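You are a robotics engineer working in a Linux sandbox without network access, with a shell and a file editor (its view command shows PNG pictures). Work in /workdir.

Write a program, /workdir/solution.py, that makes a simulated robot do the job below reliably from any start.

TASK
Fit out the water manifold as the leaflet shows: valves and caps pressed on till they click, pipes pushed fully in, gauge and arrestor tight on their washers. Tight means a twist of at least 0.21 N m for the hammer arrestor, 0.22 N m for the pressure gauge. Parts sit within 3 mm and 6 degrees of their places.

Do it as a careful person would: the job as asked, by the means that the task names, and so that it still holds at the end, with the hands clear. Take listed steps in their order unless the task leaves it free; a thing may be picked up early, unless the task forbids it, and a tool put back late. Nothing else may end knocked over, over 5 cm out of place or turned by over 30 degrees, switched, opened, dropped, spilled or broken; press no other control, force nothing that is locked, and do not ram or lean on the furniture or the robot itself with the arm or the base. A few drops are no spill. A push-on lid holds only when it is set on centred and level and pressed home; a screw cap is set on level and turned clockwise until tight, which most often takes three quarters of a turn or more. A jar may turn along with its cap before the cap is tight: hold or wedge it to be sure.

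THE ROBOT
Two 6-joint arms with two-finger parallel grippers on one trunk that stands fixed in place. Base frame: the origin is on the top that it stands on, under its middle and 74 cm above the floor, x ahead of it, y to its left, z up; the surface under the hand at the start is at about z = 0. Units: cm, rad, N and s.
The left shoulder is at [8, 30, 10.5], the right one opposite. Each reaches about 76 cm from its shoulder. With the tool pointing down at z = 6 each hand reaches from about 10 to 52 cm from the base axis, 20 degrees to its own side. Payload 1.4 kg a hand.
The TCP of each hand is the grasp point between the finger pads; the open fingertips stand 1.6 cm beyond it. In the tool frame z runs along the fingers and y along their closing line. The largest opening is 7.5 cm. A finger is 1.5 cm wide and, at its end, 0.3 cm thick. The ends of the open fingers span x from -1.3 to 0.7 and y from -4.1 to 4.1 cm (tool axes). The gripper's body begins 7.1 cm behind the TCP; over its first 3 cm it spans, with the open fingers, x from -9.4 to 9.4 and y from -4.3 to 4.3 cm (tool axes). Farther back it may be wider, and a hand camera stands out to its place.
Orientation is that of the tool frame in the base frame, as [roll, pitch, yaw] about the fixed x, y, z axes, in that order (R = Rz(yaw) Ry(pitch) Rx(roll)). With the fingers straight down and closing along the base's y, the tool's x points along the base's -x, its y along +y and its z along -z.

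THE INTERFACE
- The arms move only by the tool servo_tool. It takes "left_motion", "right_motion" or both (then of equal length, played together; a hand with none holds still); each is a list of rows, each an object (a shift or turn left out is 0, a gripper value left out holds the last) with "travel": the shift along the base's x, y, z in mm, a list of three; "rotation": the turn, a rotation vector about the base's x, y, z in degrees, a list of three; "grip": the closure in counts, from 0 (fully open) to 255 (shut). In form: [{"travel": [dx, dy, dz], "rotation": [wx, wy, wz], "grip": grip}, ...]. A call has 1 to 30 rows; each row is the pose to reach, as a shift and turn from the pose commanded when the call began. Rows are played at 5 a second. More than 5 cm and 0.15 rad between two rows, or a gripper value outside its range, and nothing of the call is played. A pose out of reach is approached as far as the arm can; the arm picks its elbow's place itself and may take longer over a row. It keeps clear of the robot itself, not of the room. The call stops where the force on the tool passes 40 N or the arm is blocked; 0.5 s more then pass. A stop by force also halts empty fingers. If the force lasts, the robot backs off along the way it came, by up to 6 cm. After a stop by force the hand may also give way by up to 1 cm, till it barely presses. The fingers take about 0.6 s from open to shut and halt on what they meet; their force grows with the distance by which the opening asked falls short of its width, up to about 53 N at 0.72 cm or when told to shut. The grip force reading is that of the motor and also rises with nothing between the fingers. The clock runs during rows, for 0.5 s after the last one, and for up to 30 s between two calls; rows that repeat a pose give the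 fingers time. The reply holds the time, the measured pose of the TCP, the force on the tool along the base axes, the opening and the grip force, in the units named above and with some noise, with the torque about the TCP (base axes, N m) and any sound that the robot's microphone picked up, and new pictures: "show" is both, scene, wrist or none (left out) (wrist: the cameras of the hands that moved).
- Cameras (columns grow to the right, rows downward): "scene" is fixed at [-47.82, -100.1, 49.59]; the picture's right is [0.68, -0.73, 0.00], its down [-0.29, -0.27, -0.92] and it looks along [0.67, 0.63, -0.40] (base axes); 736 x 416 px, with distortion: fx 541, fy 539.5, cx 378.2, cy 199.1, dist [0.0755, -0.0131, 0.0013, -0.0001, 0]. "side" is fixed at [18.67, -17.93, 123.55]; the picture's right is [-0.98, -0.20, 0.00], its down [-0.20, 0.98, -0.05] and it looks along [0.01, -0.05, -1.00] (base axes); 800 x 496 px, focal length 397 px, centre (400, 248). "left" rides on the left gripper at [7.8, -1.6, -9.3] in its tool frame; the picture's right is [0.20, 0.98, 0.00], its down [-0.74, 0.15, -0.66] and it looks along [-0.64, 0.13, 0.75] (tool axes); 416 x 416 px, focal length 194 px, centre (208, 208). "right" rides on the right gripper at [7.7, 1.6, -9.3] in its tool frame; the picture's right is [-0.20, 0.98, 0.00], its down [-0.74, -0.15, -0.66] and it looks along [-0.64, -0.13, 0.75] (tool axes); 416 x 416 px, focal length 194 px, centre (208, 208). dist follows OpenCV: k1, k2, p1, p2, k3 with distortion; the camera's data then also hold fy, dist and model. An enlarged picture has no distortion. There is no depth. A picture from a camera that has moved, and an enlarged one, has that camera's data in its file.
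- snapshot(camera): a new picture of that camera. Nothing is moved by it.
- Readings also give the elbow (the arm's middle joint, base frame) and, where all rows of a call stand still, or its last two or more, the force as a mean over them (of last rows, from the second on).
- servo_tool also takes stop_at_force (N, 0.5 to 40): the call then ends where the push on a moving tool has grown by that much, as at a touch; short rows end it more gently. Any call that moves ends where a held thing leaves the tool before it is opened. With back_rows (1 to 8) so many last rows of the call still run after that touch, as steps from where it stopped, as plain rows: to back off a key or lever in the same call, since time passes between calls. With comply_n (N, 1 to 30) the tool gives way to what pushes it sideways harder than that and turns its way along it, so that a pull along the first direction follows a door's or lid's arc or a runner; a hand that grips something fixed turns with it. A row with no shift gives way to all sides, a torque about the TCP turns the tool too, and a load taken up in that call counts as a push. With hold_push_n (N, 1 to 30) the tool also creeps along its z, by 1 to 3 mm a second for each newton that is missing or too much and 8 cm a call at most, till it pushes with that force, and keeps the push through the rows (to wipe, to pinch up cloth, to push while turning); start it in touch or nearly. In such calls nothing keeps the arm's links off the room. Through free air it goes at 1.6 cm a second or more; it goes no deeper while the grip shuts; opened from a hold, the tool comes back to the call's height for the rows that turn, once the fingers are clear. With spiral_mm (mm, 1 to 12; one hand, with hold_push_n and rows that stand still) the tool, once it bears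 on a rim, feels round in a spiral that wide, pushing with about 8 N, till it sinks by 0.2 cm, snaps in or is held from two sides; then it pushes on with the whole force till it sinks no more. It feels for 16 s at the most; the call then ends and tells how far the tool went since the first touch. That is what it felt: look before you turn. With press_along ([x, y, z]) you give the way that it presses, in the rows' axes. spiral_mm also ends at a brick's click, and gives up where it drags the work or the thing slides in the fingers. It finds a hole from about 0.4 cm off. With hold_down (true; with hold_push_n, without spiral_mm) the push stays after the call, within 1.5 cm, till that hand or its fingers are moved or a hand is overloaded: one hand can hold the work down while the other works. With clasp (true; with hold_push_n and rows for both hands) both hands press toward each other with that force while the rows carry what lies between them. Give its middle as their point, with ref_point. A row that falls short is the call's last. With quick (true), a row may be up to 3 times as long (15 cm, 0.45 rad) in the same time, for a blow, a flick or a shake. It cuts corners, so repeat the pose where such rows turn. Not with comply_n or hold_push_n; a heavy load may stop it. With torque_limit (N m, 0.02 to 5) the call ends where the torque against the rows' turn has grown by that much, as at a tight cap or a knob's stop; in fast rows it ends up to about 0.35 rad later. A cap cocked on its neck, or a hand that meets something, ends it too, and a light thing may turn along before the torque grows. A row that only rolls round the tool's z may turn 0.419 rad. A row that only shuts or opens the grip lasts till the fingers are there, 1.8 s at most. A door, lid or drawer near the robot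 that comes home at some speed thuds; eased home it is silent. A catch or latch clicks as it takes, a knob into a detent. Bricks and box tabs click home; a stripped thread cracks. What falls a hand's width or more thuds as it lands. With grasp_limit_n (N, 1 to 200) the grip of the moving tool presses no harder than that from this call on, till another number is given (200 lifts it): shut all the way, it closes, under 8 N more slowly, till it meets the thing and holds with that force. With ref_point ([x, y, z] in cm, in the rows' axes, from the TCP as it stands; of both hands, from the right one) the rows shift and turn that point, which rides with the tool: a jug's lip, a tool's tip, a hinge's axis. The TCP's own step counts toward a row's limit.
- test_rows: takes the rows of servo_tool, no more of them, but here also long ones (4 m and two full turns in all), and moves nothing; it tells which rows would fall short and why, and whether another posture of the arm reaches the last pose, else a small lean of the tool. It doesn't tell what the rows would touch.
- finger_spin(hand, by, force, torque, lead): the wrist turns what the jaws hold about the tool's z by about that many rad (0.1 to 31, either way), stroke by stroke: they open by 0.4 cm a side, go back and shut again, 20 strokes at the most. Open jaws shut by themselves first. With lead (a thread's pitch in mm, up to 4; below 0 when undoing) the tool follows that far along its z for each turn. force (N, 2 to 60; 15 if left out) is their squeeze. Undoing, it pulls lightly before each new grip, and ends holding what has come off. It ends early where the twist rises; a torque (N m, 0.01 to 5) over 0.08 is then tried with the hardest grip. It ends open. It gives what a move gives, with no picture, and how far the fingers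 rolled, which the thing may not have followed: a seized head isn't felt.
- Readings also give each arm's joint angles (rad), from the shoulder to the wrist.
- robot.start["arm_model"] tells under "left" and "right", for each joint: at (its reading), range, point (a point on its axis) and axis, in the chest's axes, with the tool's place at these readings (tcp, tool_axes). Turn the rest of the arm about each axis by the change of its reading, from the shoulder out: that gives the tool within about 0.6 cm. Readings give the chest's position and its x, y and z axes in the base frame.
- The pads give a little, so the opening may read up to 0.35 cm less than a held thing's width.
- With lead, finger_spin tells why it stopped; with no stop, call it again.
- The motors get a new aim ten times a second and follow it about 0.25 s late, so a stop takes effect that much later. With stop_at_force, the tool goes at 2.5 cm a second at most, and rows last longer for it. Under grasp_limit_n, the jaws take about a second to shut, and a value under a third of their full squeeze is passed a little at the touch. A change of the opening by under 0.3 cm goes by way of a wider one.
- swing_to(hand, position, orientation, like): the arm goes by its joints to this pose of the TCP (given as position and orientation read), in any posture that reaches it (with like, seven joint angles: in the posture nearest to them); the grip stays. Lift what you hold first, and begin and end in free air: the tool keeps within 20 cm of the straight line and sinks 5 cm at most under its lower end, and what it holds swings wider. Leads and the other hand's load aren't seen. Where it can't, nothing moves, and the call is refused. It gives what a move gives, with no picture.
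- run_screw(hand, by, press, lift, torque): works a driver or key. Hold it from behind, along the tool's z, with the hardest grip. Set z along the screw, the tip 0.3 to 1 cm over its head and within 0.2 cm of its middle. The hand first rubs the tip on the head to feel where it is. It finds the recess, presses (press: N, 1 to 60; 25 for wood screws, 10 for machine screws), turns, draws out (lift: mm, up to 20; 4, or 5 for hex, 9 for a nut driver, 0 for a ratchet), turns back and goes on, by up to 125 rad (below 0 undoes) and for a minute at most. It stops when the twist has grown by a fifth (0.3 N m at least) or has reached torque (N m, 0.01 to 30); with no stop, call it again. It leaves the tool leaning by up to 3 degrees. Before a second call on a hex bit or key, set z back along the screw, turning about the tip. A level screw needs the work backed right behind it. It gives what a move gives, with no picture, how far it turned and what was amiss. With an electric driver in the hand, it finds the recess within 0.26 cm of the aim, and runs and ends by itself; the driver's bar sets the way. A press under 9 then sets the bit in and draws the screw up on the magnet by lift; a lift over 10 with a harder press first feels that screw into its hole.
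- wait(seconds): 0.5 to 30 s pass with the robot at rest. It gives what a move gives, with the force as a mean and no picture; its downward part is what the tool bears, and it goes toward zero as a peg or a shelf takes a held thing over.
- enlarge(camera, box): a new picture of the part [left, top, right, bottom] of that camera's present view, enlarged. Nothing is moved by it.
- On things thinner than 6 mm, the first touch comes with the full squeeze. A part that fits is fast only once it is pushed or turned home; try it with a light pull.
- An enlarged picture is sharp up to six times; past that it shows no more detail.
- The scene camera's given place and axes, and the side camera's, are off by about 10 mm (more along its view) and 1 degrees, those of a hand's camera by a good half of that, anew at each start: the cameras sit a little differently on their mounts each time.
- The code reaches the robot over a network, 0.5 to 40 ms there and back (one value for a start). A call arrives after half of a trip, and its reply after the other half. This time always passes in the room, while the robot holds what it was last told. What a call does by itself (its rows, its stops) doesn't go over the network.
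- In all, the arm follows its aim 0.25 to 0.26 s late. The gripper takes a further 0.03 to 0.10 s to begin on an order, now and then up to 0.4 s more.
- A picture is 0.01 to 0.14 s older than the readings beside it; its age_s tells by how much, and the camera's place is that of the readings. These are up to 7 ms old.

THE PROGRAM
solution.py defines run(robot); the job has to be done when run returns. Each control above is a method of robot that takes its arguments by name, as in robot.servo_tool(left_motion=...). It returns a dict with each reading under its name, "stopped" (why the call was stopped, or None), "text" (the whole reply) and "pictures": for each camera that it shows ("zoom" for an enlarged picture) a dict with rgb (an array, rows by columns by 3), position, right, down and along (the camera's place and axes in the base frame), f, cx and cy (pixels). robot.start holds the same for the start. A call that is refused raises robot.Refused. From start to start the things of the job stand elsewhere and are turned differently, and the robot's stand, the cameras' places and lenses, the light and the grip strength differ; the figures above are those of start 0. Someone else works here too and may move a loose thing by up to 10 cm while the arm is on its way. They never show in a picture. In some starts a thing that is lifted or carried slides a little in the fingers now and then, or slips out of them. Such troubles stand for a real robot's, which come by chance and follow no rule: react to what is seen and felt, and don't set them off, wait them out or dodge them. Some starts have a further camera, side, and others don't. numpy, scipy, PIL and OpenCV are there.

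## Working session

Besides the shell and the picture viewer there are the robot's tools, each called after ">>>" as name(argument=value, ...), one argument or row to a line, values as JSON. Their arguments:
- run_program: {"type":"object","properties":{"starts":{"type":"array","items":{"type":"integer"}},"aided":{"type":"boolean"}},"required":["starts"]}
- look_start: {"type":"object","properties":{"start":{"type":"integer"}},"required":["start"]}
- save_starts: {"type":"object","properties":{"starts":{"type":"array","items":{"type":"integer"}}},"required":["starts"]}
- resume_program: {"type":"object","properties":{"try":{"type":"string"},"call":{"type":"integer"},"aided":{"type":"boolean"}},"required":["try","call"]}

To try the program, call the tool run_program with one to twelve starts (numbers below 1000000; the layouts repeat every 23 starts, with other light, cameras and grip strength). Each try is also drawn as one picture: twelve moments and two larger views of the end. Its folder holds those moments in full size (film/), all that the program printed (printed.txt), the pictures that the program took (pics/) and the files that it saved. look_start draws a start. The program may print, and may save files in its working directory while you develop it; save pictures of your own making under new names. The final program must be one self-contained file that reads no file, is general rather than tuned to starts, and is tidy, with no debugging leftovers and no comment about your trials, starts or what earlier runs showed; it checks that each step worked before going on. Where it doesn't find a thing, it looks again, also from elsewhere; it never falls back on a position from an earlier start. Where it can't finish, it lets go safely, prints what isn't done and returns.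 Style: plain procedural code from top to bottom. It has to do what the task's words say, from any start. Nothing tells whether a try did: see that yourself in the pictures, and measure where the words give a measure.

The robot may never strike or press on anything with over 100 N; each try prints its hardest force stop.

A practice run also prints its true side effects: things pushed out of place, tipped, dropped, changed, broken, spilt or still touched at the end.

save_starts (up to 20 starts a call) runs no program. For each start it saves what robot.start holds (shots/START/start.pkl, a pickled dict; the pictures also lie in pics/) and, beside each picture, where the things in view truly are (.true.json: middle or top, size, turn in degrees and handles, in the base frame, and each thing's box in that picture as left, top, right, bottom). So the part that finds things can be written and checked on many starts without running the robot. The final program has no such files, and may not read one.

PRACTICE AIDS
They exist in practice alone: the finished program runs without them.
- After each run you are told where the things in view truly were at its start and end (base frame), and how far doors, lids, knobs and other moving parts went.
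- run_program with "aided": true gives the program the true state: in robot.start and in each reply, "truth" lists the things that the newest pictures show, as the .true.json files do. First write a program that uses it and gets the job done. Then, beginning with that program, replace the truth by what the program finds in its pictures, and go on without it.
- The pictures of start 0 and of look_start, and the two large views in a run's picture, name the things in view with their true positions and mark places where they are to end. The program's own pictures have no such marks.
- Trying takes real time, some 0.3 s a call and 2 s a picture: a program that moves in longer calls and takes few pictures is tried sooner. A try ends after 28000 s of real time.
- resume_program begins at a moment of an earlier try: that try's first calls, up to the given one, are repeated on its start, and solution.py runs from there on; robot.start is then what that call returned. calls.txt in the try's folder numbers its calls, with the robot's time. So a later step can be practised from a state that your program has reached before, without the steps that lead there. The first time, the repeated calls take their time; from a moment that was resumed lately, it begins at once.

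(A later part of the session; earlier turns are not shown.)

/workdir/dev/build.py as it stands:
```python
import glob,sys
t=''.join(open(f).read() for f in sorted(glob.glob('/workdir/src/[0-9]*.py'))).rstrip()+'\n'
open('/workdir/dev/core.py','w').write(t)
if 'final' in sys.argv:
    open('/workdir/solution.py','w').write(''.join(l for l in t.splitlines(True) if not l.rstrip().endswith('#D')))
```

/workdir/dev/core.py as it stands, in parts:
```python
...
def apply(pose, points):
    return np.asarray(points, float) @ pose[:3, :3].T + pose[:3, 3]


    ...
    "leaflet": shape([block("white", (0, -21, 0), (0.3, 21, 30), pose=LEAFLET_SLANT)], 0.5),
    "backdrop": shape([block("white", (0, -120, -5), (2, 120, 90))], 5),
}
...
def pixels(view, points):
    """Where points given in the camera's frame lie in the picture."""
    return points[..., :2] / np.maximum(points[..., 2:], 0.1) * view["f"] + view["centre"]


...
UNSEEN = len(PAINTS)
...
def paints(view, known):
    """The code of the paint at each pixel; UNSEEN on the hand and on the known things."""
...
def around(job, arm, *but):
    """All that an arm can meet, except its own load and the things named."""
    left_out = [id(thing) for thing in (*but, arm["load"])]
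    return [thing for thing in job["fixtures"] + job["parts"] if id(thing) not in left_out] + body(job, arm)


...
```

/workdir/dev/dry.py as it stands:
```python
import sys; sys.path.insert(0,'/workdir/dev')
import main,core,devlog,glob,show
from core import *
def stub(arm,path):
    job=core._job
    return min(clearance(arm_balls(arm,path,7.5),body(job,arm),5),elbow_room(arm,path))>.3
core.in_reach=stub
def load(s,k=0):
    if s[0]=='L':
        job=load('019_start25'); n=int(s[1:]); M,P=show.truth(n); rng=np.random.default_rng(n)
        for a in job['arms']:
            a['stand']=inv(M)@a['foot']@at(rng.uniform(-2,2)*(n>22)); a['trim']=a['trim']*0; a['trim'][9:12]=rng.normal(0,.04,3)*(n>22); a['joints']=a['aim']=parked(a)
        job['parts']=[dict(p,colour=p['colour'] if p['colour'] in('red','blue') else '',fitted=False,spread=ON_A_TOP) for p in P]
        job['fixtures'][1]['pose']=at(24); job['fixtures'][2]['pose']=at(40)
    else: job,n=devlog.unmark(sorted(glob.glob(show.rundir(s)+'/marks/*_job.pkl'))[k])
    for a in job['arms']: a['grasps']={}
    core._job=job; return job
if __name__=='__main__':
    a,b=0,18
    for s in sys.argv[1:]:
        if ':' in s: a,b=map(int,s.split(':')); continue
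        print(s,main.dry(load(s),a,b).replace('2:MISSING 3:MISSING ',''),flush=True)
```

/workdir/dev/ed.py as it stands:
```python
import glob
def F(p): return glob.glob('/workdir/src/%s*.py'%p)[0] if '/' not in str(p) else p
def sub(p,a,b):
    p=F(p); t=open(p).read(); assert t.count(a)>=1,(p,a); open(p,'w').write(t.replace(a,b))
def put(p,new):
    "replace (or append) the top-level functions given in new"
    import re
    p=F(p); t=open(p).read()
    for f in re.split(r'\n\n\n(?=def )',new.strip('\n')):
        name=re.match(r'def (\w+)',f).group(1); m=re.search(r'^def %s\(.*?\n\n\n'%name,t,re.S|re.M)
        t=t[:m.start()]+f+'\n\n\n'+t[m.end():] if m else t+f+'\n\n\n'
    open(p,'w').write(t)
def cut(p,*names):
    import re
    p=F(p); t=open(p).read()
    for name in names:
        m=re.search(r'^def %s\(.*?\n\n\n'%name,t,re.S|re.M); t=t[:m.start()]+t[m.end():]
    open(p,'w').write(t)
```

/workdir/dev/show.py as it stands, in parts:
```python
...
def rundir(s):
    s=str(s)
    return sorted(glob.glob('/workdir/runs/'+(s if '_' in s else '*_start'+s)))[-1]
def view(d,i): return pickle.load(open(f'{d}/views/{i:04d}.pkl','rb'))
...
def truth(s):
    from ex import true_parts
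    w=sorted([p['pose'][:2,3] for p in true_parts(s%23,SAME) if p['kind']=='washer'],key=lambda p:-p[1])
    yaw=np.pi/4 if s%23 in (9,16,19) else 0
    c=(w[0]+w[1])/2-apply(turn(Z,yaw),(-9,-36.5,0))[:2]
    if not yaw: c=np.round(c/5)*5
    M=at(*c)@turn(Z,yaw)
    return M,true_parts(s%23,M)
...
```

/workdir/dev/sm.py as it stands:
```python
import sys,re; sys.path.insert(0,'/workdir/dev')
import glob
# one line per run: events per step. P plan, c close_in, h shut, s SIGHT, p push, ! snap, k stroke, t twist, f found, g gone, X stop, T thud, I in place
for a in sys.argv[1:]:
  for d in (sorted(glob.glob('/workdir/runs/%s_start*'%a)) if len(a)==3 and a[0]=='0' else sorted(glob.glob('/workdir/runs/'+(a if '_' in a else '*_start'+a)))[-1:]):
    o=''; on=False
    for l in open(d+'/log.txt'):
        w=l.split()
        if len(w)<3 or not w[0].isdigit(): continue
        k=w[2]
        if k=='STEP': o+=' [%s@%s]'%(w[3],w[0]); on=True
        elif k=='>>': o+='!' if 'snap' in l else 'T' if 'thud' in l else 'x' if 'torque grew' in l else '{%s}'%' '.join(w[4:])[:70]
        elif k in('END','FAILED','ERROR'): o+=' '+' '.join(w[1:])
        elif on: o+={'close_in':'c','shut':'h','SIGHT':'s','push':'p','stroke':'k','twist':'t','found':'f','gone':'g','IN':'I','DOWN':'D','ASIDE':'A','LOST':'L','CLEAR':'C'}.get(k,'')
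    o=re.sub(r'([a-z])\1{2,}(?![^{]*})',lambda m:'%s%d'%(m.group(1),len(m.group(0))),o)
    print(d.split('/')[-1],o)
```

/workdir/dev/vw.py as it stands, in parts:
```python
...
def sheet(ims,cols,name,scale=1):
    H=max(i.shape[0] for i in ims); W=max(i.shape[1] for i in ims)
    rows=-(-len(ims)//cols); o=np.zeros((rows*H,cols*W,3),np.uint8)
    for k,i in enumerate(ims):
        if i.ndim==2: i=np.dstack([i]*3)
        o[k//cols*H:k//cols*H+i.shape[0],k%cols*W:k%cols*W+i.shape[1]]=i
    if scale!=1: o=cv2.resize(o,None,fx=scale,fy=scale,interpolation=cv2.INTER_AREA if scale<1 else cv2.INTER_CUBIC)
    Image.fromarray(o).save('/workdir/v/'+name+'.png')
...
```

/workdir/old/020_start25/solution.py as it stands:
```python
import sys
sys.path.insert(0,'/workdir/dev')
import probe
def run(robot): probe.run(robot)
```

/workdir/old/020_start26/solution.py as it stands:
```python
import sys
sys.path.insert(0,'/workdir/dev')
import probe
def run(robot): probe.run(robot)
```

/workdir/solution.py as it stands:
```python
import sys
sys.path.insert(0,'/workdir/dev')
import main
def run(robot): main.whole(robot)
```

```bash
cd /workdir; W=130 dev/lg 28 1060 1185 'follow|calibrate|fix|guess|check_hold|travel' | awk '!/push/ || NR%3==0' | head -60; grep -c . runs/025_start28/printed.txt; grep -h "IN PLACE pipe" runs/025_start*/log.txt | awk '{print $6,$7,$8,$9}' | head -0; for s in 26 39 43 44; do dev/lg $s | grep "IN PLACE pipe"; done
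```

```text
1062 924.8 push 6.0 [-0.09 0.08 0.29] [-0.05 1.37 -0.13] [-10.3 -0.5 -0.5]
1067 929.2 SIGHT pipe [-0.04 0.05 0.37] [0.08 2.03 -0.28] drift [-0.08 0.06 0.07] [0.5 0.2 1.]
1070 934.1 push 4.8 [-0.38 0.11 0.11] [0.02 1.41 -0.11] [-7.8 0.4 -4.3]
1073 938.7 push 12.0 [0.19 0.12 -0.05] [0.31 0.99 -0.18] [-10.1 0.3 3.2]
1076 940.0 SIGHT pipe [-0.04 0.04 0.35] [0.29 1.91 -0.23] drift [-0.04 0.11 0.07] [-0.3 -0.4 1.8]
1078 943.3 push 5.6 [-0.57 0.07 0.09] [0.13 1.41 -0.2] [-12.8 -1.7 -5.7]
1081 948.0 push 14.0 [0.37 0.14 -0.08] [0.57 0.8 -0.19] [-10.3 1.4 7.7]
1084 949.4 SIGHT pipe [-0.05 0.04 0.33] [0.58 2.04 -0.28] drift [-0.07 0.1 0.05] [-1.5 0.3 0.]
1088 954.5 IN PLACE pipe 258 0.393 0.393 0.678 [-0. -0.24 -0.07 -0.39 0.04 -0.03]
1097 958.0 check_place pipe 262 0.613 0.943 [-0. -0.01 -1.26 -0. -0.29 -0.65] [-6.34 3.63 8.45]
1101 962.2 check_place pipe 263 0.64 0.95 [-0. -0.01 0.13 0.03 0.06 0.05] [-6.31 3.68 8.5]
1101 962.2 close_in [0.11 0.04 0.19] [-0.8 0.5 1.7]
1103 965.8 touch [-0.35 0.21 -0.04] [0.1 0.3 4.6]
1104 967.1 shut 1.48
1106 970.2 push 4.0 [-0.61 0.06 0.45] [-0.1 1.58 -0.52] [-6.9 -1.8 -5.8]
1109 974.8 push 10.0 [-0.59 0.13 0.26] [-0.11 1.59 -0.29] [-13.6 -1.7 -5.9]
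1112 976.2 SIGHT pipe [-0.3 0.08 0.22] [-0.17 -0.1 1.46] drift [-0.04 0.11 0.07] [-0.1 -0.3 -1.7]
1114 979.5 push 4.8 [-0.66 0.1 0.01] [-0.54 0.79 0.27] [-10.7 -3.5 -8.7]
1117 984.1 push 12.0 [-0.14 0.14 -0.14] [0.21 0.55 -0.09] [-12.6 -0.8 -0.7]
1120 985.5 SIGHT pipe [-0.36 0.07 0.24] [0.11 1.66 -0.1] drift [-0.03 0.12 0.07] [-2.2 -0.9 0.4]
1122 988.8 push 5.6 [-0.86 0.07 -0.02] [0.15 1.03 -0.13] [-11.7 -3.7 -8.7]
1125 993.4 push 14.0 [0.06 0.14 -0.19] [0.7 0.57 -0.16] [-13.8 -0.5 1.9]
1128 994.8 SIGHT pipe [-0.38 0.06 0.21] [0.61 1.78 -0.42] drift [-0.04 0.04 0.08] [-0.8 -0.7 -0.8]
1132 999.8 IN PLACE pipe 270 0.369 0.369 0.67 [-0. -0.32 -0.08 -0.31 0.04 -0.03]
1139 1003.1 check_place pipe 273 0.598 0.952 [-0. -0.01 -1.08 0.08 -0.16 -0.64] [-6.18 3.76 8.46]
1143 1007.0 check_place pipe 274 0.646 0.946 [-0. -0.01 -0.18 -0.05 -0.04 0.04] [-6.22 3.73 8.5]
1143 1007.0 close_in [0.08 0.22 0.09] [-0.4 0.4 0.7]
1145 1010.0 touch [-0.26 0.1 -0.01] [0.3 1.1 4.9]
1146 1011.5 shut 1.48
1148 1014.6 push 4.0 [-0.62 0.06 0.54] [0.11 1.45 -0.51] [-7.5 -1.3 -4.6]
1151 1019.3 push 10.0 [-0.62 0.14 0.34] [0.02 1.8 -0.37] [-13.4 -1.1 -5.4]
1154 1020.6 SIGHT pipe [-0.26 0.07 0.15] [-0.1 -0.25 1.45] drift [-0.04 0.08 0.08] [0.1 0.5 -0.5]
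1158 1025.7 IN PLACE pipe 277 0.388 0.388 0.682 [-0. -0.16 0.09 -0.24 0.02 -0.02]
1159 1025.7 check_place pipe 278 0.59 0.947 [-0. -0.01 -0.61 0.03 -0.22 -0.64] [-6.16 3.7 8.46]
1159 1025.7 STEP 11 pipe red 3.9
1163 1025.7 plan pipe 214 52 [17.63] right 1.6 [6.73 6.92] [-0.09 -0.19 2.16 1.36 -0.01 -0.04 0.13 -0.16 2.14 1.4 0.21 0.22]
1
1147 919.5 IN PLACE pipe 244 0.424 0.424 0.767 [-0. -0.22 -0.23 -0.12 0.02 -0.02]
1240 983.6 IN PLACE pipe 259 0.474 0.474 0.677 [-0. -0.28 -0.32 -0.05 0.04 -0.02]
1372 1046.3 IN PLACE pipe 276 0.484 0.484 0.751 [-0. -0.42 0.22 -0.07 -0.02 -0.02]
1513 1104.8 IN PLACE pipe 291 0.503 0.503 0.809 [0. -0.53 -0.16 -0.25 0.03 -0.03]
1551 1131.2 IN PLACE pipe 297 0.495 0.495 0.806 [0. -0.53 -0.14 -0.24 0.03 -0.03]
1588 1156.5 IN PLACE pipe 303 0.536 0.536 0.771 [0. -0.53 -0.55 -0.18 0.06 -0.03]
 862 1033.5 IN PLACE pipe 326 0.318 0.318 0.741 [-0. -0.15 -0.07 -0.08 0.02 -0.02]
 909 1072.4 IN PLACE pipe 338 0.356 0.356 0.732 [0. -0.44 -0.16 -0.09 0.04 -0.03]
 962 1116.5 IN PLACE pipe 350 0.474 0.474 0.64 [-0.01 -0.5 -0.54 0.05 0.03 -0.02]
1089 1277.2 IN PLACE pipe 396 0.353 0.353 0.794 [0. -0.47 -0.26 -0.12 0.02 -0.02]
 931 925.6 IN PLACE pipe 243 0.366 0.366 0.763 [0. -0.19 -0.07 -0.11 -0. -0.]
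1110 1083.0 IN PLACE pipe 286 0.466 0.466 0.751 [-0. -0.55 -0.2 -0.08 0.04 -0.03]
1183 1129.7 IN PLACE pipe 298 0.422 0.422 0.778 [0. -0.39 0.02 -0.09 -0.02 -0.03]
1240 1177.4 IN PLACE pipe 310 0.524 0.524 0.372 [-0. -0.11 -0.06 0.19 0. -0.02]
 991 931.1 IN PLACE pipe 375 0.414 0.414 0.763 [-0. -0.44 -0.2 -0.12 0.03 -0.03]
1046 979.8 IN PLACE pipe 390 0.425 0.425 0.725 [0. -0.25 0.1 -0.08 0.02 -0.02]
1111 1032.2 IN PLACE pipe 405 0.464 0.464 0.781 [-0. -0.43 -0.05 -0.08 0. -0.02]
1161 1085.2 IN PLACE pipe 420 0.42 0.42 0.805 [-0. -0.18 -0.1 -0.1 0.01 -0.01]
```

```bash
cd /workdir; cat > /tmp/a.py <<'E'
import glob,re
for d in sorted(glob.glob('/workdir/runs/0[12][59]_start*')):
    o=None
    for l in open(d+'/log.txt'):
        w=l.replace('[',' ').replace(']',' ').split()
        if len(w)<4: continue
        if w[2]=='STEP': o='' if w[4]=='pipe' else None; st=w[3]
        if o is None: continue
        if w[2]=='push' and w[3]!='3': o+=' %s:%s'%(w[3].replace('.0',''),w[6].replace('0.','.'))
        if w[2]=='SIGHT' and o: o+=' S'+w[6].replace('0.','.')+'(%s,%s)'%(w[8],w[9])
        if w[2]=='IN': print(d[-2:],st,o[:130],'I',w[-3]); o=''
E
python /tmp/a.py | cut -c1-150
```

```text
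13 10  2.5:1.88 S2.02(1.06,0.48) 2:2.01 4:1.95 6:1.89 8:1.84 10:-.28 10:-.37 S-.23(0.54,0.34) I -0.04
13 11  2.5:1.82 S2.05(1.83,-0.13) 2:2.04 4:.49 4:-.17 4:-.18 6:-.22 8:-.27 10:-.34 S-.12(-0.04,0.42) I 0.02
13 12  2.5:2.14 S2.26(2.03,-0.13) 2.5:.24 S.14(-0.56,-0.04) 2:-.19 2:-.19 4:-.23 6:-.28 8:-.32 10:-.4 S-.18(0.6,-0.2) I 0.02
13 13  2.5:2.11 S2.23(1.92,-0.44) 2.5:2.09 S2.08(1.75,-0.52) 2.5:2.09 S2.09(1.8,-0.63) 2.5:.7 S.78(3.41,-0.69) 2:.02 2:-.03 4:-.08 6:-.1 I -0.03
14 10  2.5:1.95 S2.1(0.84,0.17) 2.5:.92 S.88(-0.69,-0.36) 2:-.24 2:-.26 4:-.31 6:-.37 8:-.41 10:-.45 S-.16(3.,-0.66) I 0.05
14 11  2.5:1.81 S1.9(1.18,0.41) 2:1.89 4:1.84 6:-.26 6:-.35 8:-.4 10:-.44 S-.25(4.59,-0.44) I -0.09
14 12  2.5:1.8 S1.95(1.17,-0.21) 2:1.95 4:-.08 4:-.25 6:-.3 8:-.34 10:-.39 S-.26(0.7,-0.5) I 0.06
14 13  2.5:1.77 S1.9(0.61,-0.54) 2:1.87 4:1.81 6:1.75 8:1.66 10:-.42 10:-.48 S-.32(0.26,-0.56) I 0.02
23 10  2.5:2.01 S2.19(1.64,0.44) 2.5:1.05 S1.01(0.04,0.11) 2:.07 2:-.2 2:-.2 4:-.24 6:-.28 8:-.31 10:-.33 S-.15(1.19,0.07) I 0.03
24 10  2.5:2.06 S2.16(1.05,-0.55) 2.5:1.98 S1.98(1.23,0.36) 2:1.97 4:1.9 6:1.85 8:1.79 10:1.74 S1.94(1.67,0.88) 2.4:1.83 4.8:1.75 7.2:-. I -0.02
24 11  2.5:2.1 S2.2(1.69,0.12) 2.5:1.11 S1.2(0.03,0.01) 2:-.03 2:-.09 4:-.12 6:-.22 8:-.27 10:-.3 S-.05(3.81,-0.42) I -0.01
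24 12  2.5:1.71 S1.99(1.95,-0.16) 2:1.37 2:.4 2:.31 4:.23 6:.17 8:.12 10:.06 S.22(2.19,0.06) 2.4:.01 2.4:.01 4.8:-.04 7.2:-.1 9.6:-.15 1 I -0.28
24 13  2.5:2.12 S2.26(1.28,-0.27) 2.5:2.1 S2.12(1.5,-0.16) 2.5:2.27 S2.26(2.13,-0.5) 2.5:.61 S.67(2.38,-0.73) 2:.13 2:.07 4:-.07 6:-.12  I 0.
25 10  2.5:1.06 S1.2(-0.48,-0.43) 2:.58 2:-.08 2:-.26 4:-.41 6:-.45 8:-.51 10:-.55 S-.28(2.81,-0.98) I -0.01
25 11  2.5:1.95 S1.96(2.09,1.) 2.5:1.81 S1.75(1.18,-0.86) 2:1.22 2:.3 2:-.44 2:-.44 4:-.47 6:-.54 8:-.59 10:-.66 S-.39(3.79,0.56) I 0.09
25 12  2.5:.02 S.04(-0.94,-0.06) 2:-.33 2:-.33 4:-.41 6:-.46 8:-.5 10:-.56 S-.31(0.18,-0.15) I 0.13
25 13  2.5:1.86 S2.06(1.3,-0.25) 2:2.06 4:2.01 6:1.97 8:1.92 10:1.86 S2.08(2.39,-0.81) 2.4:1.94 4.8:1.87 7.2:1.8 9.6:1.76 12:1.7 S2.03(2 I 0.1
29 10  2.5:2.06 S2.22(1.93,0.95) 2.5:.65 S.6(-0.56,-0.14) 2:-.17 2:-.19 4:-.19 6:-.24 8:-.29 10:-.33 S-.1(4.31,0.73) I -0.03
31 10  2.5:1.97 S2.1(0.95,0.4) 2.5:.56 S.52(-1.01,-0.66) 2:-.2 2:-.2 4:-.26 6:-.31 8:-.34 10:-.38 S-.18(3.19,0.64) I 0.01
31 11  2.5:2.31 S2.44(2.19,0.22) 2.5:2.2 S2.14(0.55,0.33) 2.5:2.37 S2.33(2.79,0.09) 2.5:1.42 S1.4(0.03,-0.05) 2:.06 2:-.06 4:-.11 6:-.16 I 0.03
31 12  2.5:1.79 S1.95(1.32,0.24) 2:1.95 4:1.9 6:-.19 6:-.29 8:-.33 10:-.38 S-.17(0.91,-0.09) I 0.05
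31 13  2.5:2.12 S2.17(1.72,-0.1) 2.5:1.15 S1.12(-0.25,0.15) 2:-.06 2:-.2 4:-.24 6:-.27 8:-.32 10:-.38 S-.14(1.64,-0.47) I 0.03
33 10  2.5:1.9 S2.08(1.16,0.33) 2.5:1.85 S1.85(0.95,0.39) 2:1.86 4:.16 4:-.32 4:-.32 6:-.36 8:-.42 10:-.47 S-.25(3.66,0.42) I 0.08
33 11  2.5:1.89 S2.02(1.88,0.12) 2.5:1.35 S1.32(0.64,-0.92) 2:.3 2:-.35 2:-.34 4:-.39 6:-.42 8:-.47 10:-.52 S-.29(3.71,-0.84) I 0.02
33 12  2.5:.49 S.57(-1.15,0.01) 2:-.24 2:-.25 4:-.28 6:-.34 8:-.41 10:-.45 S-.2(0.32,0.08) I 0.04
33 13  2.5:1.71 S1.9(1.52,-0.24) 2:1.89 4:.17 4:-.22 4:-.22 6:-.28 8:-.33 10:-.36 S-.23(1.,-0.38) I 0.03
23 10  2:.59 2:-.02 2:-.03 4:-.06 6:-.08 8:-.12 10:-.19 S-.02(0.55,0.68) I -0.12
26 10  2:.09 2:.02 4:-.04 6:-.11 8:-.17 10:-.22 S.02(0.51,0.6) I -0.12
26 11  2:-.04 2:-.06 4:-.22 6:-.27 8:-.31 10:-.35 S-.04(0.57,0.46) I -0.05
26 12  2:-.07 2:-.08 4:-.13 6:-.18 8:-.24 10:-.31 S-.01(0.6,-0.47) I -0.07
26 13  2:.61 2:-.02 2:. 4:-.05 6:-.13 8:-.17 10:-.25 S-.05(0.32,-0.55) I -0.25
26 13  2:.03 2:.03 4:-.02 6:-.06 8:-.1 10:-.17 S-.06(-0.01,-0.56) I -0.24
26 13  2:.05 4:-.02 6:-.06 8:-.12 10:-.18 S-.04(-0.82,-0.89) I -0.18
28 10  2:-.08 2:-.09 4:-.14 6:-.19 8:-.24 10:-.25 S-.04(0.96,0.68) I -0.12
28 11  2:.54 2:.43 4:.34 6:.29 8:.24 10:.2 S.37(2.03,-0.28) 2.4:.16 2.4:.16 4.8:.11 7.2:.03 9.6:-.03 12:-.05 S.35(1.91,-0.23) 2.8:.17 5. I -0.39
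28 11  2:.57 4:.45 6:.38 8:.31 10:.26 S.22(-0.1,1.46) 2.4:.12 4.8:.01 7.2:-.04 9.6:-.08 12:-.14 S.24(1.66,-0.1) 2.8:.06 5.6:-.02 8.4:-.0 I -0.31
28 11  2:.67 4:.54 6:.45 8:.38 10:.34 S.15(-0.25,1.45) I -0.24
39 10  2:-.02 2:-.04 4:-.11 6:-.16 8:-.22 10:-.26 S-.04(0.41,-0.17) I -0.08
39 11  2:-.11 2:-.15 4:-.2 6:-.23 8:-.31 10:-.35 S-.09(0.15,-0.46) I -0.09
39 12  2:-.06 2:-.09 4:-.2 6:-.25 8:-.32 10:-.37 S-.06(-0.02,-0.73) I 0.05
39 13  2:.54 2:-.06 2:-.08 4:-.14 6:-.18 8:-.25 10:-.3 S-.07(-0.12,-0.23) I -0.12
43 10  2:-.03 2:-.16 4:-.22 6:-.27 8:-.32 10:-.36 S-.13(0.36,-0.6) I -0.11
43 11  2:.24 2:-.15 2:-.15 4:-.2 6:-.27 8:-.34 10:-.4 S-.11(0.46,0.47) I -0.08
43 12  2:-.07 2:-.1 4:-.19 6:-.25 8:-.28 10:-.35 S-.08(-0.15,-0.8) I -0.09
43 13  2:.59 2:-.02 2:-.03 4:-.1 6:-.17 8:-.22 10:-.26 S.02(2.,-0.63) I 0.19
44 10  2:.11 2:-.02 4:-.08 6:-.13 8:-.19 10:-.26 S.(0.35,0.05) I -0.12
44 11  2:-.11 2:-.12 4:-.18 6:-.23 8:-.27 10:-.34 S-.09(0.1,-0.27) I -0.08
44 12  2:-.04 2:-.06 4:-.12 6:-.2 8:-.25 10:-.3 S-.02(0.59,-0.5) I -0.08
44 13  2:.64 2:.02 2:-.02 4:-.09 6:-.12 8:-.17 10:-.22 S-.01(0.48,-0.54) I -0.1
```

```bash
cd /workdir; python dev/why.py 025_start41 63.2 -50.4 | cut -c1-170; python dev/why.py 025_start45 63.9 -56.8 | cut -c1-170; for s in 41 45; do dev/lg $s | grep -E "leaflet|limit"; done; cat > /tmp/b.py <<'E'
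import sys; sys.path.insert(0,'/workdir/dev')
from show import *
ims=[]
for s in (41,45):
    P=pickle.load(open(rundir(s)+'/out.pkl','rb'))
    for p in P[:2]: ims.append(cv2.resize(np.asarray(p['rgb']),(800,470)))
sheet(ims,2,'a',1)
E
python /tmp/b.py
```

```text
cap [ 53.12 -67.78  -0.05] [array([  7.1 , -30.01,  -0.1 ]), array([ 6.06, 29.7 , -0.1 ])]
right 2.52 0.9 [(1.29, 'floor'), (2.0, 'elbow'), (3.0, 'arrestor')] [-0.77  1.03  0.7   0.82 -0.44 -0.66]
right 2.52 0.9 [(1.29, 'floor'), (2.0, 'elbow'), (3.0, 'arrestor')] [-0.59  0.97  0.82  0.71  0.47  0.57]
right 2.52 0.9 [(1.29, 'floor'), (2.0, 'elbow'), (3.0, 'arrestor')] [-0.74  0.9   0.96  0.59 -0.28 -0.4 ]
right 2.52 0.9 [(1.28, 'floor'), (2.0, 'elbow'), (3.0, 'arrestor')] [-0.62  0.88  1.01  0.53  0.29  0.31]
right 2.52 0.9 [(1.28, 'floor'), (2.0, 'elbow'), (3.0, 'arrestor')] [-0.7   0.85  1.07  0.48 -0.09 -0.15]
right 2.52 0.9 [(1.28, 'floor'), (2.0, 'elbow'), (3.0, 'arrestor')] [-0.66  0.84  1.08  0.46  0.1   0.08]
right 2.52 0.9 [(0.78, 'limit'), (1.32, 'floor'), (2.0, 'elbow')] [-0.67  1.14  0.44  0.98  0.08  0.09]
right 2.52 0.9 [(0.7, 'floor'), (2.0, 'elbow'), (2.78, 'limit')] [-0.84  1.09  0.64  0.88 -0.73 -0.93]
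valve [ 44.39 -57.03  -0.18] [array([  4.58, -29.43,   0.35]), array([ 5.89, 29.86, -0.03])]
right 0.8 0.95 [(2.0, 'elbow'), (3.0, 'arrestor'), (3.0, 'backdrop')] [-0.59  0.51  1.42  0.75  0.09  0.25]
right 0.8 0.95 [(2.0, 'elbow'), (3.0, 'arrestor'), (3.0, 'backdrop')] [-0.6   0.68  1.09  1.07  0.04  0.25]
right 0.8 0.95 [(2.0, 'elbow'), (3.0, 'arrestor'), (3.0, 'backdrop')] [-0.67  0.55  1.34  0.85 -0.34 -0.52]
right 0.8 0.95 [(2.0, 'elbow'), (3.0, 'arrestor'), (3.0, 'backdrop')] [-0.64  0.71  1.04  1.14 -0.24 -0.52]
right 0.8 0.95 [(2.0, 'elbow'), (3.0, 'arrestor'), (3.0, 'backdrop')] [-0.46  0.63  1.25  1.01  0.61  1.09]
right 0.8 0.95 [(2.0, 'elbow'), (3.0, 'arrestor'), (3.0, 'backdrop')] [-0.52  0.7   1.09  1.17  0.44  1.08]
right 2.8 0.4 [(2.0, 'elbow'), (2.7, 'floor'), (2.76, 'limit')] [-0.91  0.87  1.15  1.2  -0.74  1.53]
right 0.8 0.95 [(2.0, 'elbow'), (2.47, 'floor'), (3.0, 'arrestor')] [-0.35  0.56  1.53  0.67  0.96  1.06]
 50 63.8 leaflet 0.735 [24.38 10.41] 0.701
 50 63.8 limit 39.38
 50 62.1 leaflet 0.647 [24.05 6.61] -1.682
 50 62.1 limit 39.053
```

View /workdir/v/a.png

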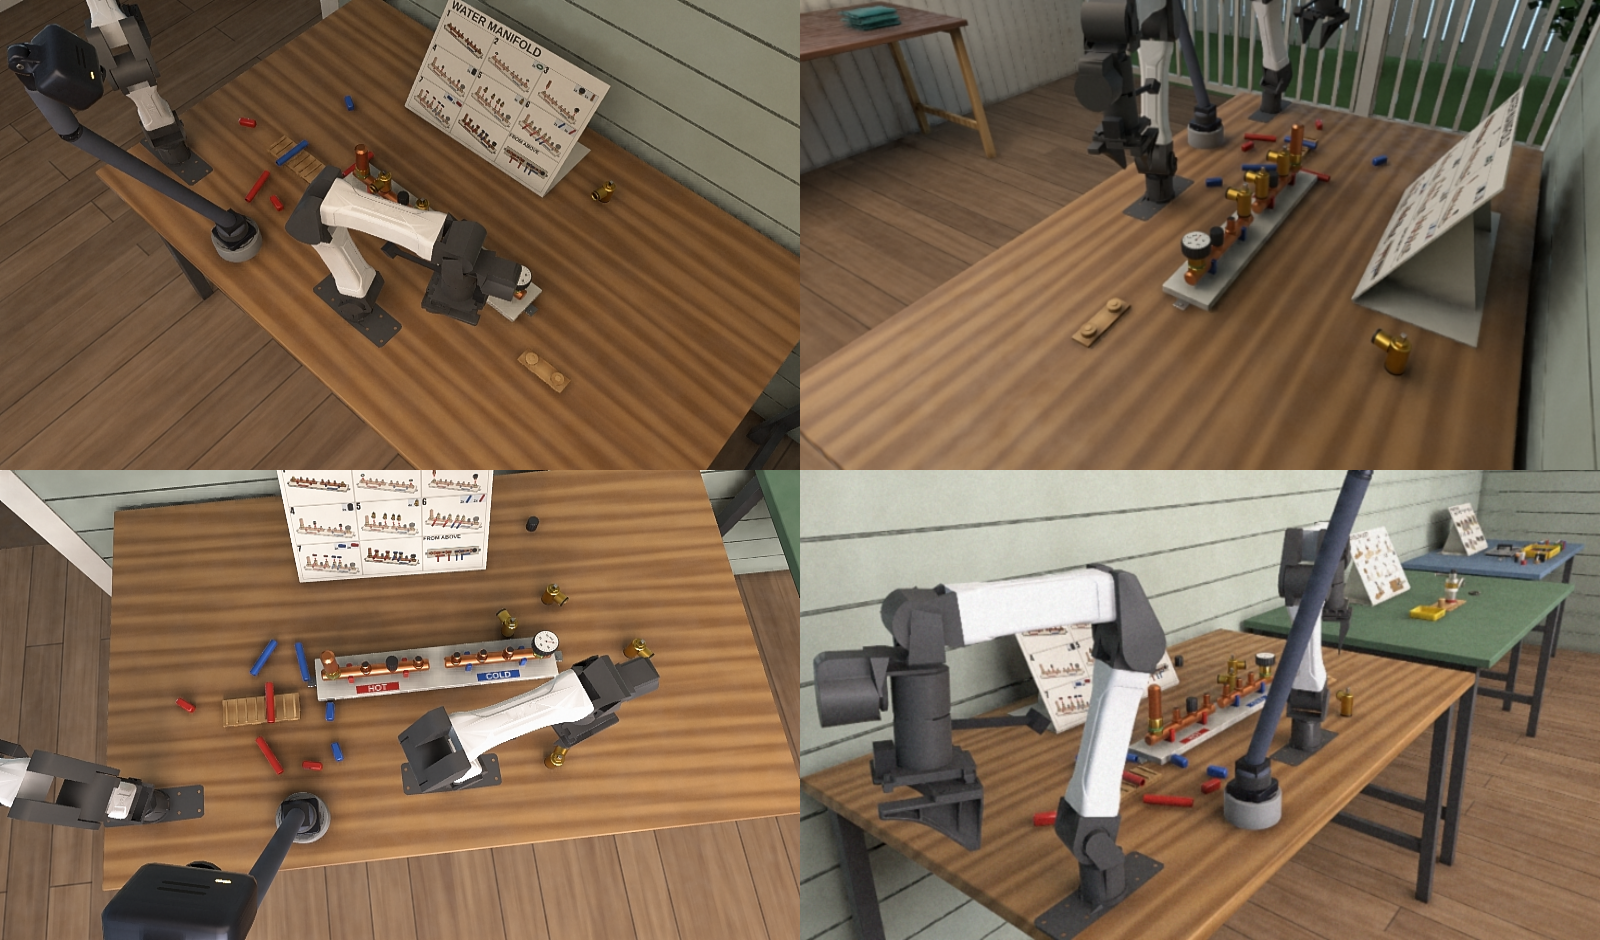

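```bash
cd /workdir; for s in 41 45; do n=$(dev/lg $s | grep STEP | tail -3 | head -1 | awk '{print $1}'); echo "== $s"; W=140 dev/lg $s $n 99999 'follow|calibrate|fix|travel' | grep -E "STEP|found|gone|ERROR|plan|guess.*(brass|black)" | head -16; done; cat > /tmp/b.py <<'E'
import sys; sys.path.insert(0,'/workdir/dev')
from show import *
for s in range(23):
    M,P=truth(s); f=[apply(inv(M),(6,y,0))[:2] for y in(-30,30)]
    o=[(p['kind'],p['pose'][:2,3].round().tolist(),round(min(norm(p['pose'][:2,3]-g) for g in f))) for p in P]
    print(s,*['%s%s%d'%x for x in o if x[2]>50 or x[1][0]>17])
E
python /tmp/b.py; cat src/35_colour.py
```

```text
== 41
 961 808.2 STEP 9 valve -9.3
 979 816.6 guess 297 black gauge 0.083 0.71 0.282 248.456 [-38.24 -0.74 2.51] [-0.28 -0.96 0.] [-0. -0.]
 979 816.6 guess 297 black gauge 0.063 0.798 0.23 249.075 [-37.96 -0.64 2.53] [-0.47 -0.88 -0.] [0. 0.]
 979 816.6 guess 297 black gauge 0.036 0.556 0.35 218.669 [-39.27 -1. 2.56] [-0.1 -1. 0.] [-0. -0.]
 979 816.6 guess 297 black gauge 0.075 0.794 0.185 219.169 [-36.57 -0.95 2.45] [-0.75 -0.66 -0.] [0. 0.]
 979 816.6 guess 297 black gauge 0.034 0.453 0.297 152.287 [-38.58 -1.29 1.45] [-0.25 -0.88 0.41] [-0.11 -0.39]
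 979 816.6 guess 297 black gauge 0.049 0.869 0.161 212.481 [-36.26 -1.28 2.5] [-0.87 -0.49 0.] [-0. -0.]
 979 816.6 guess 297 black gauge 0.027 0.843 0.164 208.694 [-35.64 -2.26 2.49] [-0.99 -0.17 0.] [-0. -0.]
 979 816.6 guess 297 black cap 0.059 0.757 0.558 184.731 [-40.17 -4.25 -0.04] [0. 0. 1.] [1. -0.]
 989 820.9 guess 303 black gauge 0.041 0.404 0.275 134.3 [-37.14 3.93 2.55] [1. 0.06 0.] [0. 0.]
 989 820.9 guess 303 black cap 0.162 0.551 0.775 185.925 [-36.67 3.77 0.03] [-0. -0. 1.] [1. -0.]
 989 820.9 guess 303 black cap 0.304 0.553 0.763 190.163 [-35.52 2.93 1.29] [-0.81 0.59 0.] [-0. 0.]
 989 820.9 guess 303 black cap 0.06 0.607 0.729 203.844 [-34.63 3.32 1.23] [-0.97 0.26 -0.] [0. -0.]
 989 820.9 guess 303 black cap 0.301 0.554 0.763 190.475 [-35.52 2.93 1.3] [-0.81 0.59 0.] [-0. 0.]
 989 820.9 guess 303 black gauge 0.101 0.476 0.233 147.494 [-35.88 4.9 2.62] [0.88 -0.48 0.] [0. -0.]
 989 820.9 guess 303 black cap 0.264 0.531 0.738 163.781 [-37.53 2.9 1.36] [0.57 0.82 0.] [0. 0.]
== 45
 720 733.5 STEP 5 cap -14.7
 736 742.8 guess 207 brass valve 0.663 0.601 1.0 558.556 [-23.87 -20.68 -0.08] [0. 0. 1.] [0.62 0.78]
 736 742.8 found valve [-23.87 -20.68 -0.08] 207
 737 742.8 guess 208 black gauge 0.216 0.78 0.382 319.188 [-26.89 -72.73 4.15] [-0. 0. -1.] [-1. -0.]
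 737 742.8 guess 208 black cap 0.094 0.755 1.0 374.544 [-22.1 -71.58 1.21] [0.95 0.31 -0.] [-0. -0.]
 737 742.8 guess 208 black cap 0.092 0.76 1.0 377.475 [-22.07 -71.47 1.27] [0.94 0.33 0.] [0. 0.]
 737 742.8 guess 208 black cap 0.063 0.744 0.95 353.469 [-18.81 -72.13 1.12] [-0.71 0.71 0.] [-0. 0.]
 737 742.8 guess 208 black cap 0.096 0.731 1.0 346.975 [-21.74 -71.7 0.95] [1. 0.08 -0.] [-0. -0.]
 737 742.8 guess 208 black cap 0.083 0.724 0.95 335.562 [-18.47 -71.78 1.11] [-0.85 0.53 -0.] [0. -0.]
 737 742.8 guess 208 black cap 0.06 0.776 0.933 333.2 [-18.84 -72.56 1.26] [-0.54 0.84 0.] [-0. 0.]
 737 742.8 guess 208 black cap 0.064 0.726 1.0 348.981 [-21.99 -72.24 1.34] [0.76 0.65 -0.] [-0. -0.]
 738 742.8 guess 209 black gauge 0.162 0.756 1.0 851.95 [-74.39 4.07 1.41] [0.89 -0.22 0.41] [0.39 -0.11]
 738 742.8 guess 209 black gauge 0.133 0.758 1.0 843.975 [-74.76 4.22 1.26] [0.88 -0.24 0.41] [0.36 -0.21]
 738 742.8 guess 209 black gauge 0.149 0.757 1.0 849.375 [-74.52 4.07 1.36] [0.89 -0.21 0.41] [0.42 -0.]
 738 742.8 guess 209 black gauge 0.127 0.716 1.0 842.694 [-73.98 5.24 1.33] [0.77 -0.49 0.41] [0.3 -0.29]
 738 742.8 guess 209 black gauge 0.154 0.672 1.0 731.556 [-77.28 4.68 2.18] [0.97 -0.23 -0.] [-0. 0.]
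0 valve[-9.0, -48.0]54
1 handle[18.0, 25.0]50 valve[12.0, -45.0]58
2 handle[18.0, 26.0]49
3 handle[20.0, -0.0]44 valve[9.0, -42.0]54 cap[20.0, -30.0]53
4 valve[26.0, -32.0]59 valve[7.0, -47.0]56
5 valve[25.0, -33.0]58 valve[19.0, -21.0]46
6 valve[17.0, -45.0]62 valve[18.0, -9.0]39 valve[17.0, -34.0]53 valve[-3.0, -55.0]62
7 valve[18.0, -44.0]61 valve[8.0, -41.0]52
8 valve[-1.0, -45.0]51
9 handle[20.0, 38.0]26 washer[-9.0, -33.0]58 washer[-9.0, -40.0]64 valve[-8.0, -28.0]53 valve[11.0, -11.0]53 cap[-3.0, -34.0]61
10 valve[10.0, -44.0]56
11 handle[24.0, 26.0]54 handle[18.0, 33.0]50 valve[-13.0, -51.0]52
12 valve[19.0, -38.0]58
13 valve[20.0, -41.0]61
14 valve[2.0, -48.0]55
15 handle[21.0, 26.0]52 valve[18.0, -44.0]60 valve[17.0, -36.0]54
16 handle[22.0, 28.0]36 handle[19.0, 44.0]20 handle[29.0, 24.0]42 washer[-9.0, -33.0]58 washer[-9.0, -40.0]63 valve[1.0, -50.0]77 valve[10.0, -36.0]69 cap[9.0, -13.0]53 cap[15.0, -23.0]63
17 handle[18.0, 17.0]45
18 valve[34.0, -21.0]62 cap[23.0, -38.0]60
19 handle[19.0, 15.0]47 washer[-9.0, -33.0]58 washer[-9.0, -40.0]63 valve[12.0, -36.0]71 valve[-15.0, -41.0]63
20
21 cap[9.0, -43.0]58
22 cap[34.0, -27.0]64
# ---------------------------------------------------------------- telling things by colour

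# The two tones between which each paint varies with the light, reckoned from the tone of the table.
PAINTS = {"wood": ((-0.09, -0.15, -0.05), (0.03, 0.06, 0.0)), "white": ((-0.24, -0.28, 0.1), (-0.25, -0.3, -0.06)),
          "black": ((-0.2, -0.28, -0.3), (-0.24, -0.32, -0.13)), "brass": ((-0.16, 0.15, 0.03), (0.22, 1.1, -0.06)),
          "copper": ((0.06, -0.07, 0.03), (0.45, 0.48, -0.05)), "red": ((0.55, -0.25, 0.0), (1.05, -0.17, 0.0)),
          "blue": ((-0.45, -0.7, -0.06), (-0.85, -1.0, -0.09)), "green": ((-0.42, 0.08, -0.02), (-0.75, 0.1, -0.02))}
CODE = dict(zip(PAINTS, itertools.count()), air=0)
UNSEEN = len(PAINTS)


def tones(view):
    """For each pixel two measures of its hue and, with little weight, one of its brightness."""
    red, green, blue = cv2.split(np.log(cv2.GaussianBlur(view["rgb"].astype(np.float32), (0, 0), 0.8) + 6))
    return np.dstack([red - green, green - blue, 0.15 * np.maximum(red, green)])


def silhouette(view, things, margin=0):
    """A picture of the things with the code of its paint on each piece, and UNSEEN around them."""
    drawn = np.full(view["rgb"].shape[:2], UNSEEN, np.uint8)
    for thing in things:
        to_camera = inv(view["eye"]) @ thing["pose"]
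        for piece in sorted(SHAPES[thing["kind"]]["pieces"], key=lambda p: -norm(apply(to_camera, p["middle"]))):
            local = apply(to_camera, piece["dots"])
            if (local[:, Z] > 1).any():
                corners = cv2.convexHull(np.round(8 * pixels(view, local[local[:, Z] > 1])).astype(np.int32))
                code = CODE.get(piece["paint"], CODE[thing.get("colour") or "black"])
                cv2.fillConvexPoly(drawn, corners, code, shift=3)
                if margin:
                    cv2.polylines(drawn, [corners], True, code, 2 * margin, shift=3)
    return drawn


def paints(view, known):
    """The code of the paint at each pixel; UNSEEN on the hand and on the known things."""
    if "paints" not in view:
        tone, misfits = tones(view) - view["table"], []
        for one, other in np.float32(list(PAINTS.values())):
            share = ((tone - one) @ (other - one) / np.sum((other - one) ** 2)).clip(0, 1)
            misfits.append(norm(tone - one - share[..., None] * (other - one), axis=2))
        view["paints"] = np.argmin(misfits, axis=0).astype(np.uint8)
    return np.where(silhouette(view, hand_in(view) + known, 2) == UNSEEN, view["paints"], UNSEEN)


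def on_level(view, pixel, level):
    """The point at that height which a pixel shows; very far off if it looks over the horizon."""
    ray = view["eye"][:3, :3] @ np.r_[(pixel - view["centre"]) / view["f"], 1]
    return view["eye"][:3, 3] + ray * (level - view["eye"][Z, 3]) / min(ray[Z], -1e-3)


def patches(view, painted, paint):
    """The places on the table of the patches of one paint that have about a part's size, largest first."""
    mask = cv2.morphologyEx(np.uint8(painted == CODE[paint]), cv2.MORPH_OPEN, np.ones((2, 2)))
    _, _, stats, middles = cv2.connectedComponentsWithStats(cv2.morphologyEx(mask, cv2.MORPH_CLOSE, np.ones((5, 5))))
    found = []
    for k in 1 + np.argsort(-stats[1:, cv2.CC_STAT_AREA]):
        point = on_level(view, middles[k], 1.5)
        depth = apply(inv(view["eye"]), point)[Z]
        if stats[k, cv2.CC_STAT_AREA] > 10 and 1 < stats[k, cv2.CC_STAT_AREA] * (depth / view["f"]) ** 2 < 90:
            found.append(point)
    return found


def likeness(view, poses, probes):
    """For each pose, how many more of its probes (x, y, z, paint code) match the picture than not."""
    painted = np.pad(paints(view, []), 1, constant_values=UNSEEN)
    to_camera = inv(view["eye"]) @ poses
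    spots = pixels(view, probes[:, :3] @ to_camera[:, :3, :3].transpose(0, 2, 1) + to_camera[:, None, :3, 3])
    column, row = (spots + 1.5).clip(0, len(painted) - 1).astype(int).T
    seen = painted[row, column].T
    return 2 * (seen == probes[:, 3]).sum(1) - (seen != UNSEEN).sum(1)


def probe_grid(paint, xs, ys, z):
    return [(x, y, z, CODE[paint]) for x in xs for y in ys]
```

```bash
cd /workdir; cat > /tmp/b.py <<'E'
import sys; sys.path.insert(0,'/workdir/dev')
from show import *
from dry import load
ims=[]
for s,pt in ((41,(34,-21,2)),(45,(34,-27,1.5))):
    d=rundir(s); job=load('025_start%d'%s); n=0
    for i in range(0,60):
        v=view(d,i); l=apply(inv(v['eye']),pt); u=pixels(v,l)
        if i>28 and v['f']<250 and (u>0).all() and (u<416).all() and n<4:
            n+=1; arm=[a for a in job['arms'] if a['name']==v['arm']][0]; p=paints(v,around(job,arm)); im=v['rgb'].copy(); im[p==UNSEEN]//=2; cv2.circle(im,tuple(u.astype(int)),14,(255,0,255)); ims.append(im); print(s,i,v['arm'],u,norm(l))
sheet(ims,4,'a',1)
E
python /tmp/b.py
```

```text
41 29 right [104.89 128.94] 61.612469504603055
41 30 right [  7.94 127.67] 48.97926828816803
41 48 right [140.54 204.53] 53.543808442888555
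41 51 right [317.75 169.27] 52.41174697191211
45 32 right [303.48 237.29] 67.71499909529112
45 51 right [128.36 185.66] 57.031934380717225
45 54 right [312.26 164.02] 54.95910242508763
```

View /workdir/v/a.png

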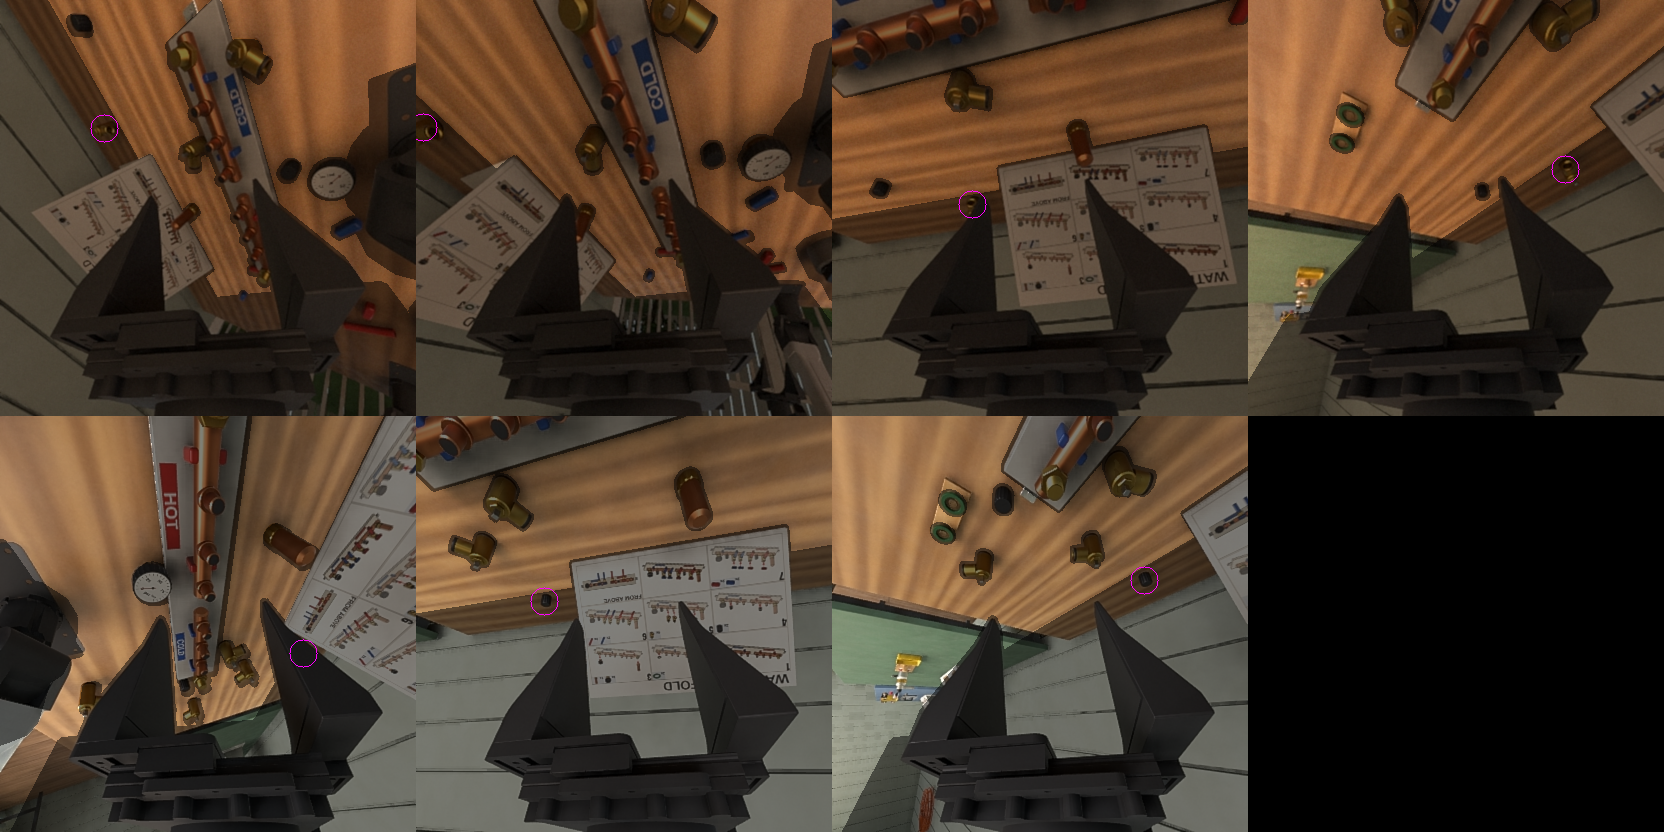

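```bash
cd /workdir; python - <<'E'
import sys; sys.path.insert(0,'dev')
from ed import *
sub(20,'(0, -120, -5), (2, 120, 90)','(0, -120, 7), (2, 120, 90)')
E
python dev/build.py; python dev/sm.py 32 42 | sed -E 's/( [0-9.]+ ERROR travel)+/ E/g' | cut -c1-420; W=150 dev/lg 32 255 345 'follow|calibrate|fix|guess|plan' | head -40
```

```text
025_start32  [0@325]c4 [0@396]ggfgf3 [0@464]{right hand out of reach, approached as far as the arm can: row 20 (row}ggf3 [0@520]ff [0@532]ffgfgf Ef [0@843] 463.1 END 163.015
025_start42  [0@219]cchssp4sI [1@265]c [1@288]cc [1@312]c4 [1@340] [1@357]cchf [1@393]f [1@400]fgfgfgff E [1@812] E 404.4 END 318.112
 267 164.7 travel left [1.5 -0.3 1.87 1.48 0. 0.] [4.88 16.42 1.2]
 280 172.7 travel left [-0. -0.3 1.87 1.48 0. 0.] [0. 10.76 1.14]
 293 177.5 travel left [-0.75 -0.3 1.87 1.48 0. 0.] [0. 5.39 0.]
 309 181.0 travel left [-1.5 -0.3 1.87 1.48 0. 0.] [0. 5.35 0.]
 325 184.9 STEP 0 washer 21.5
```

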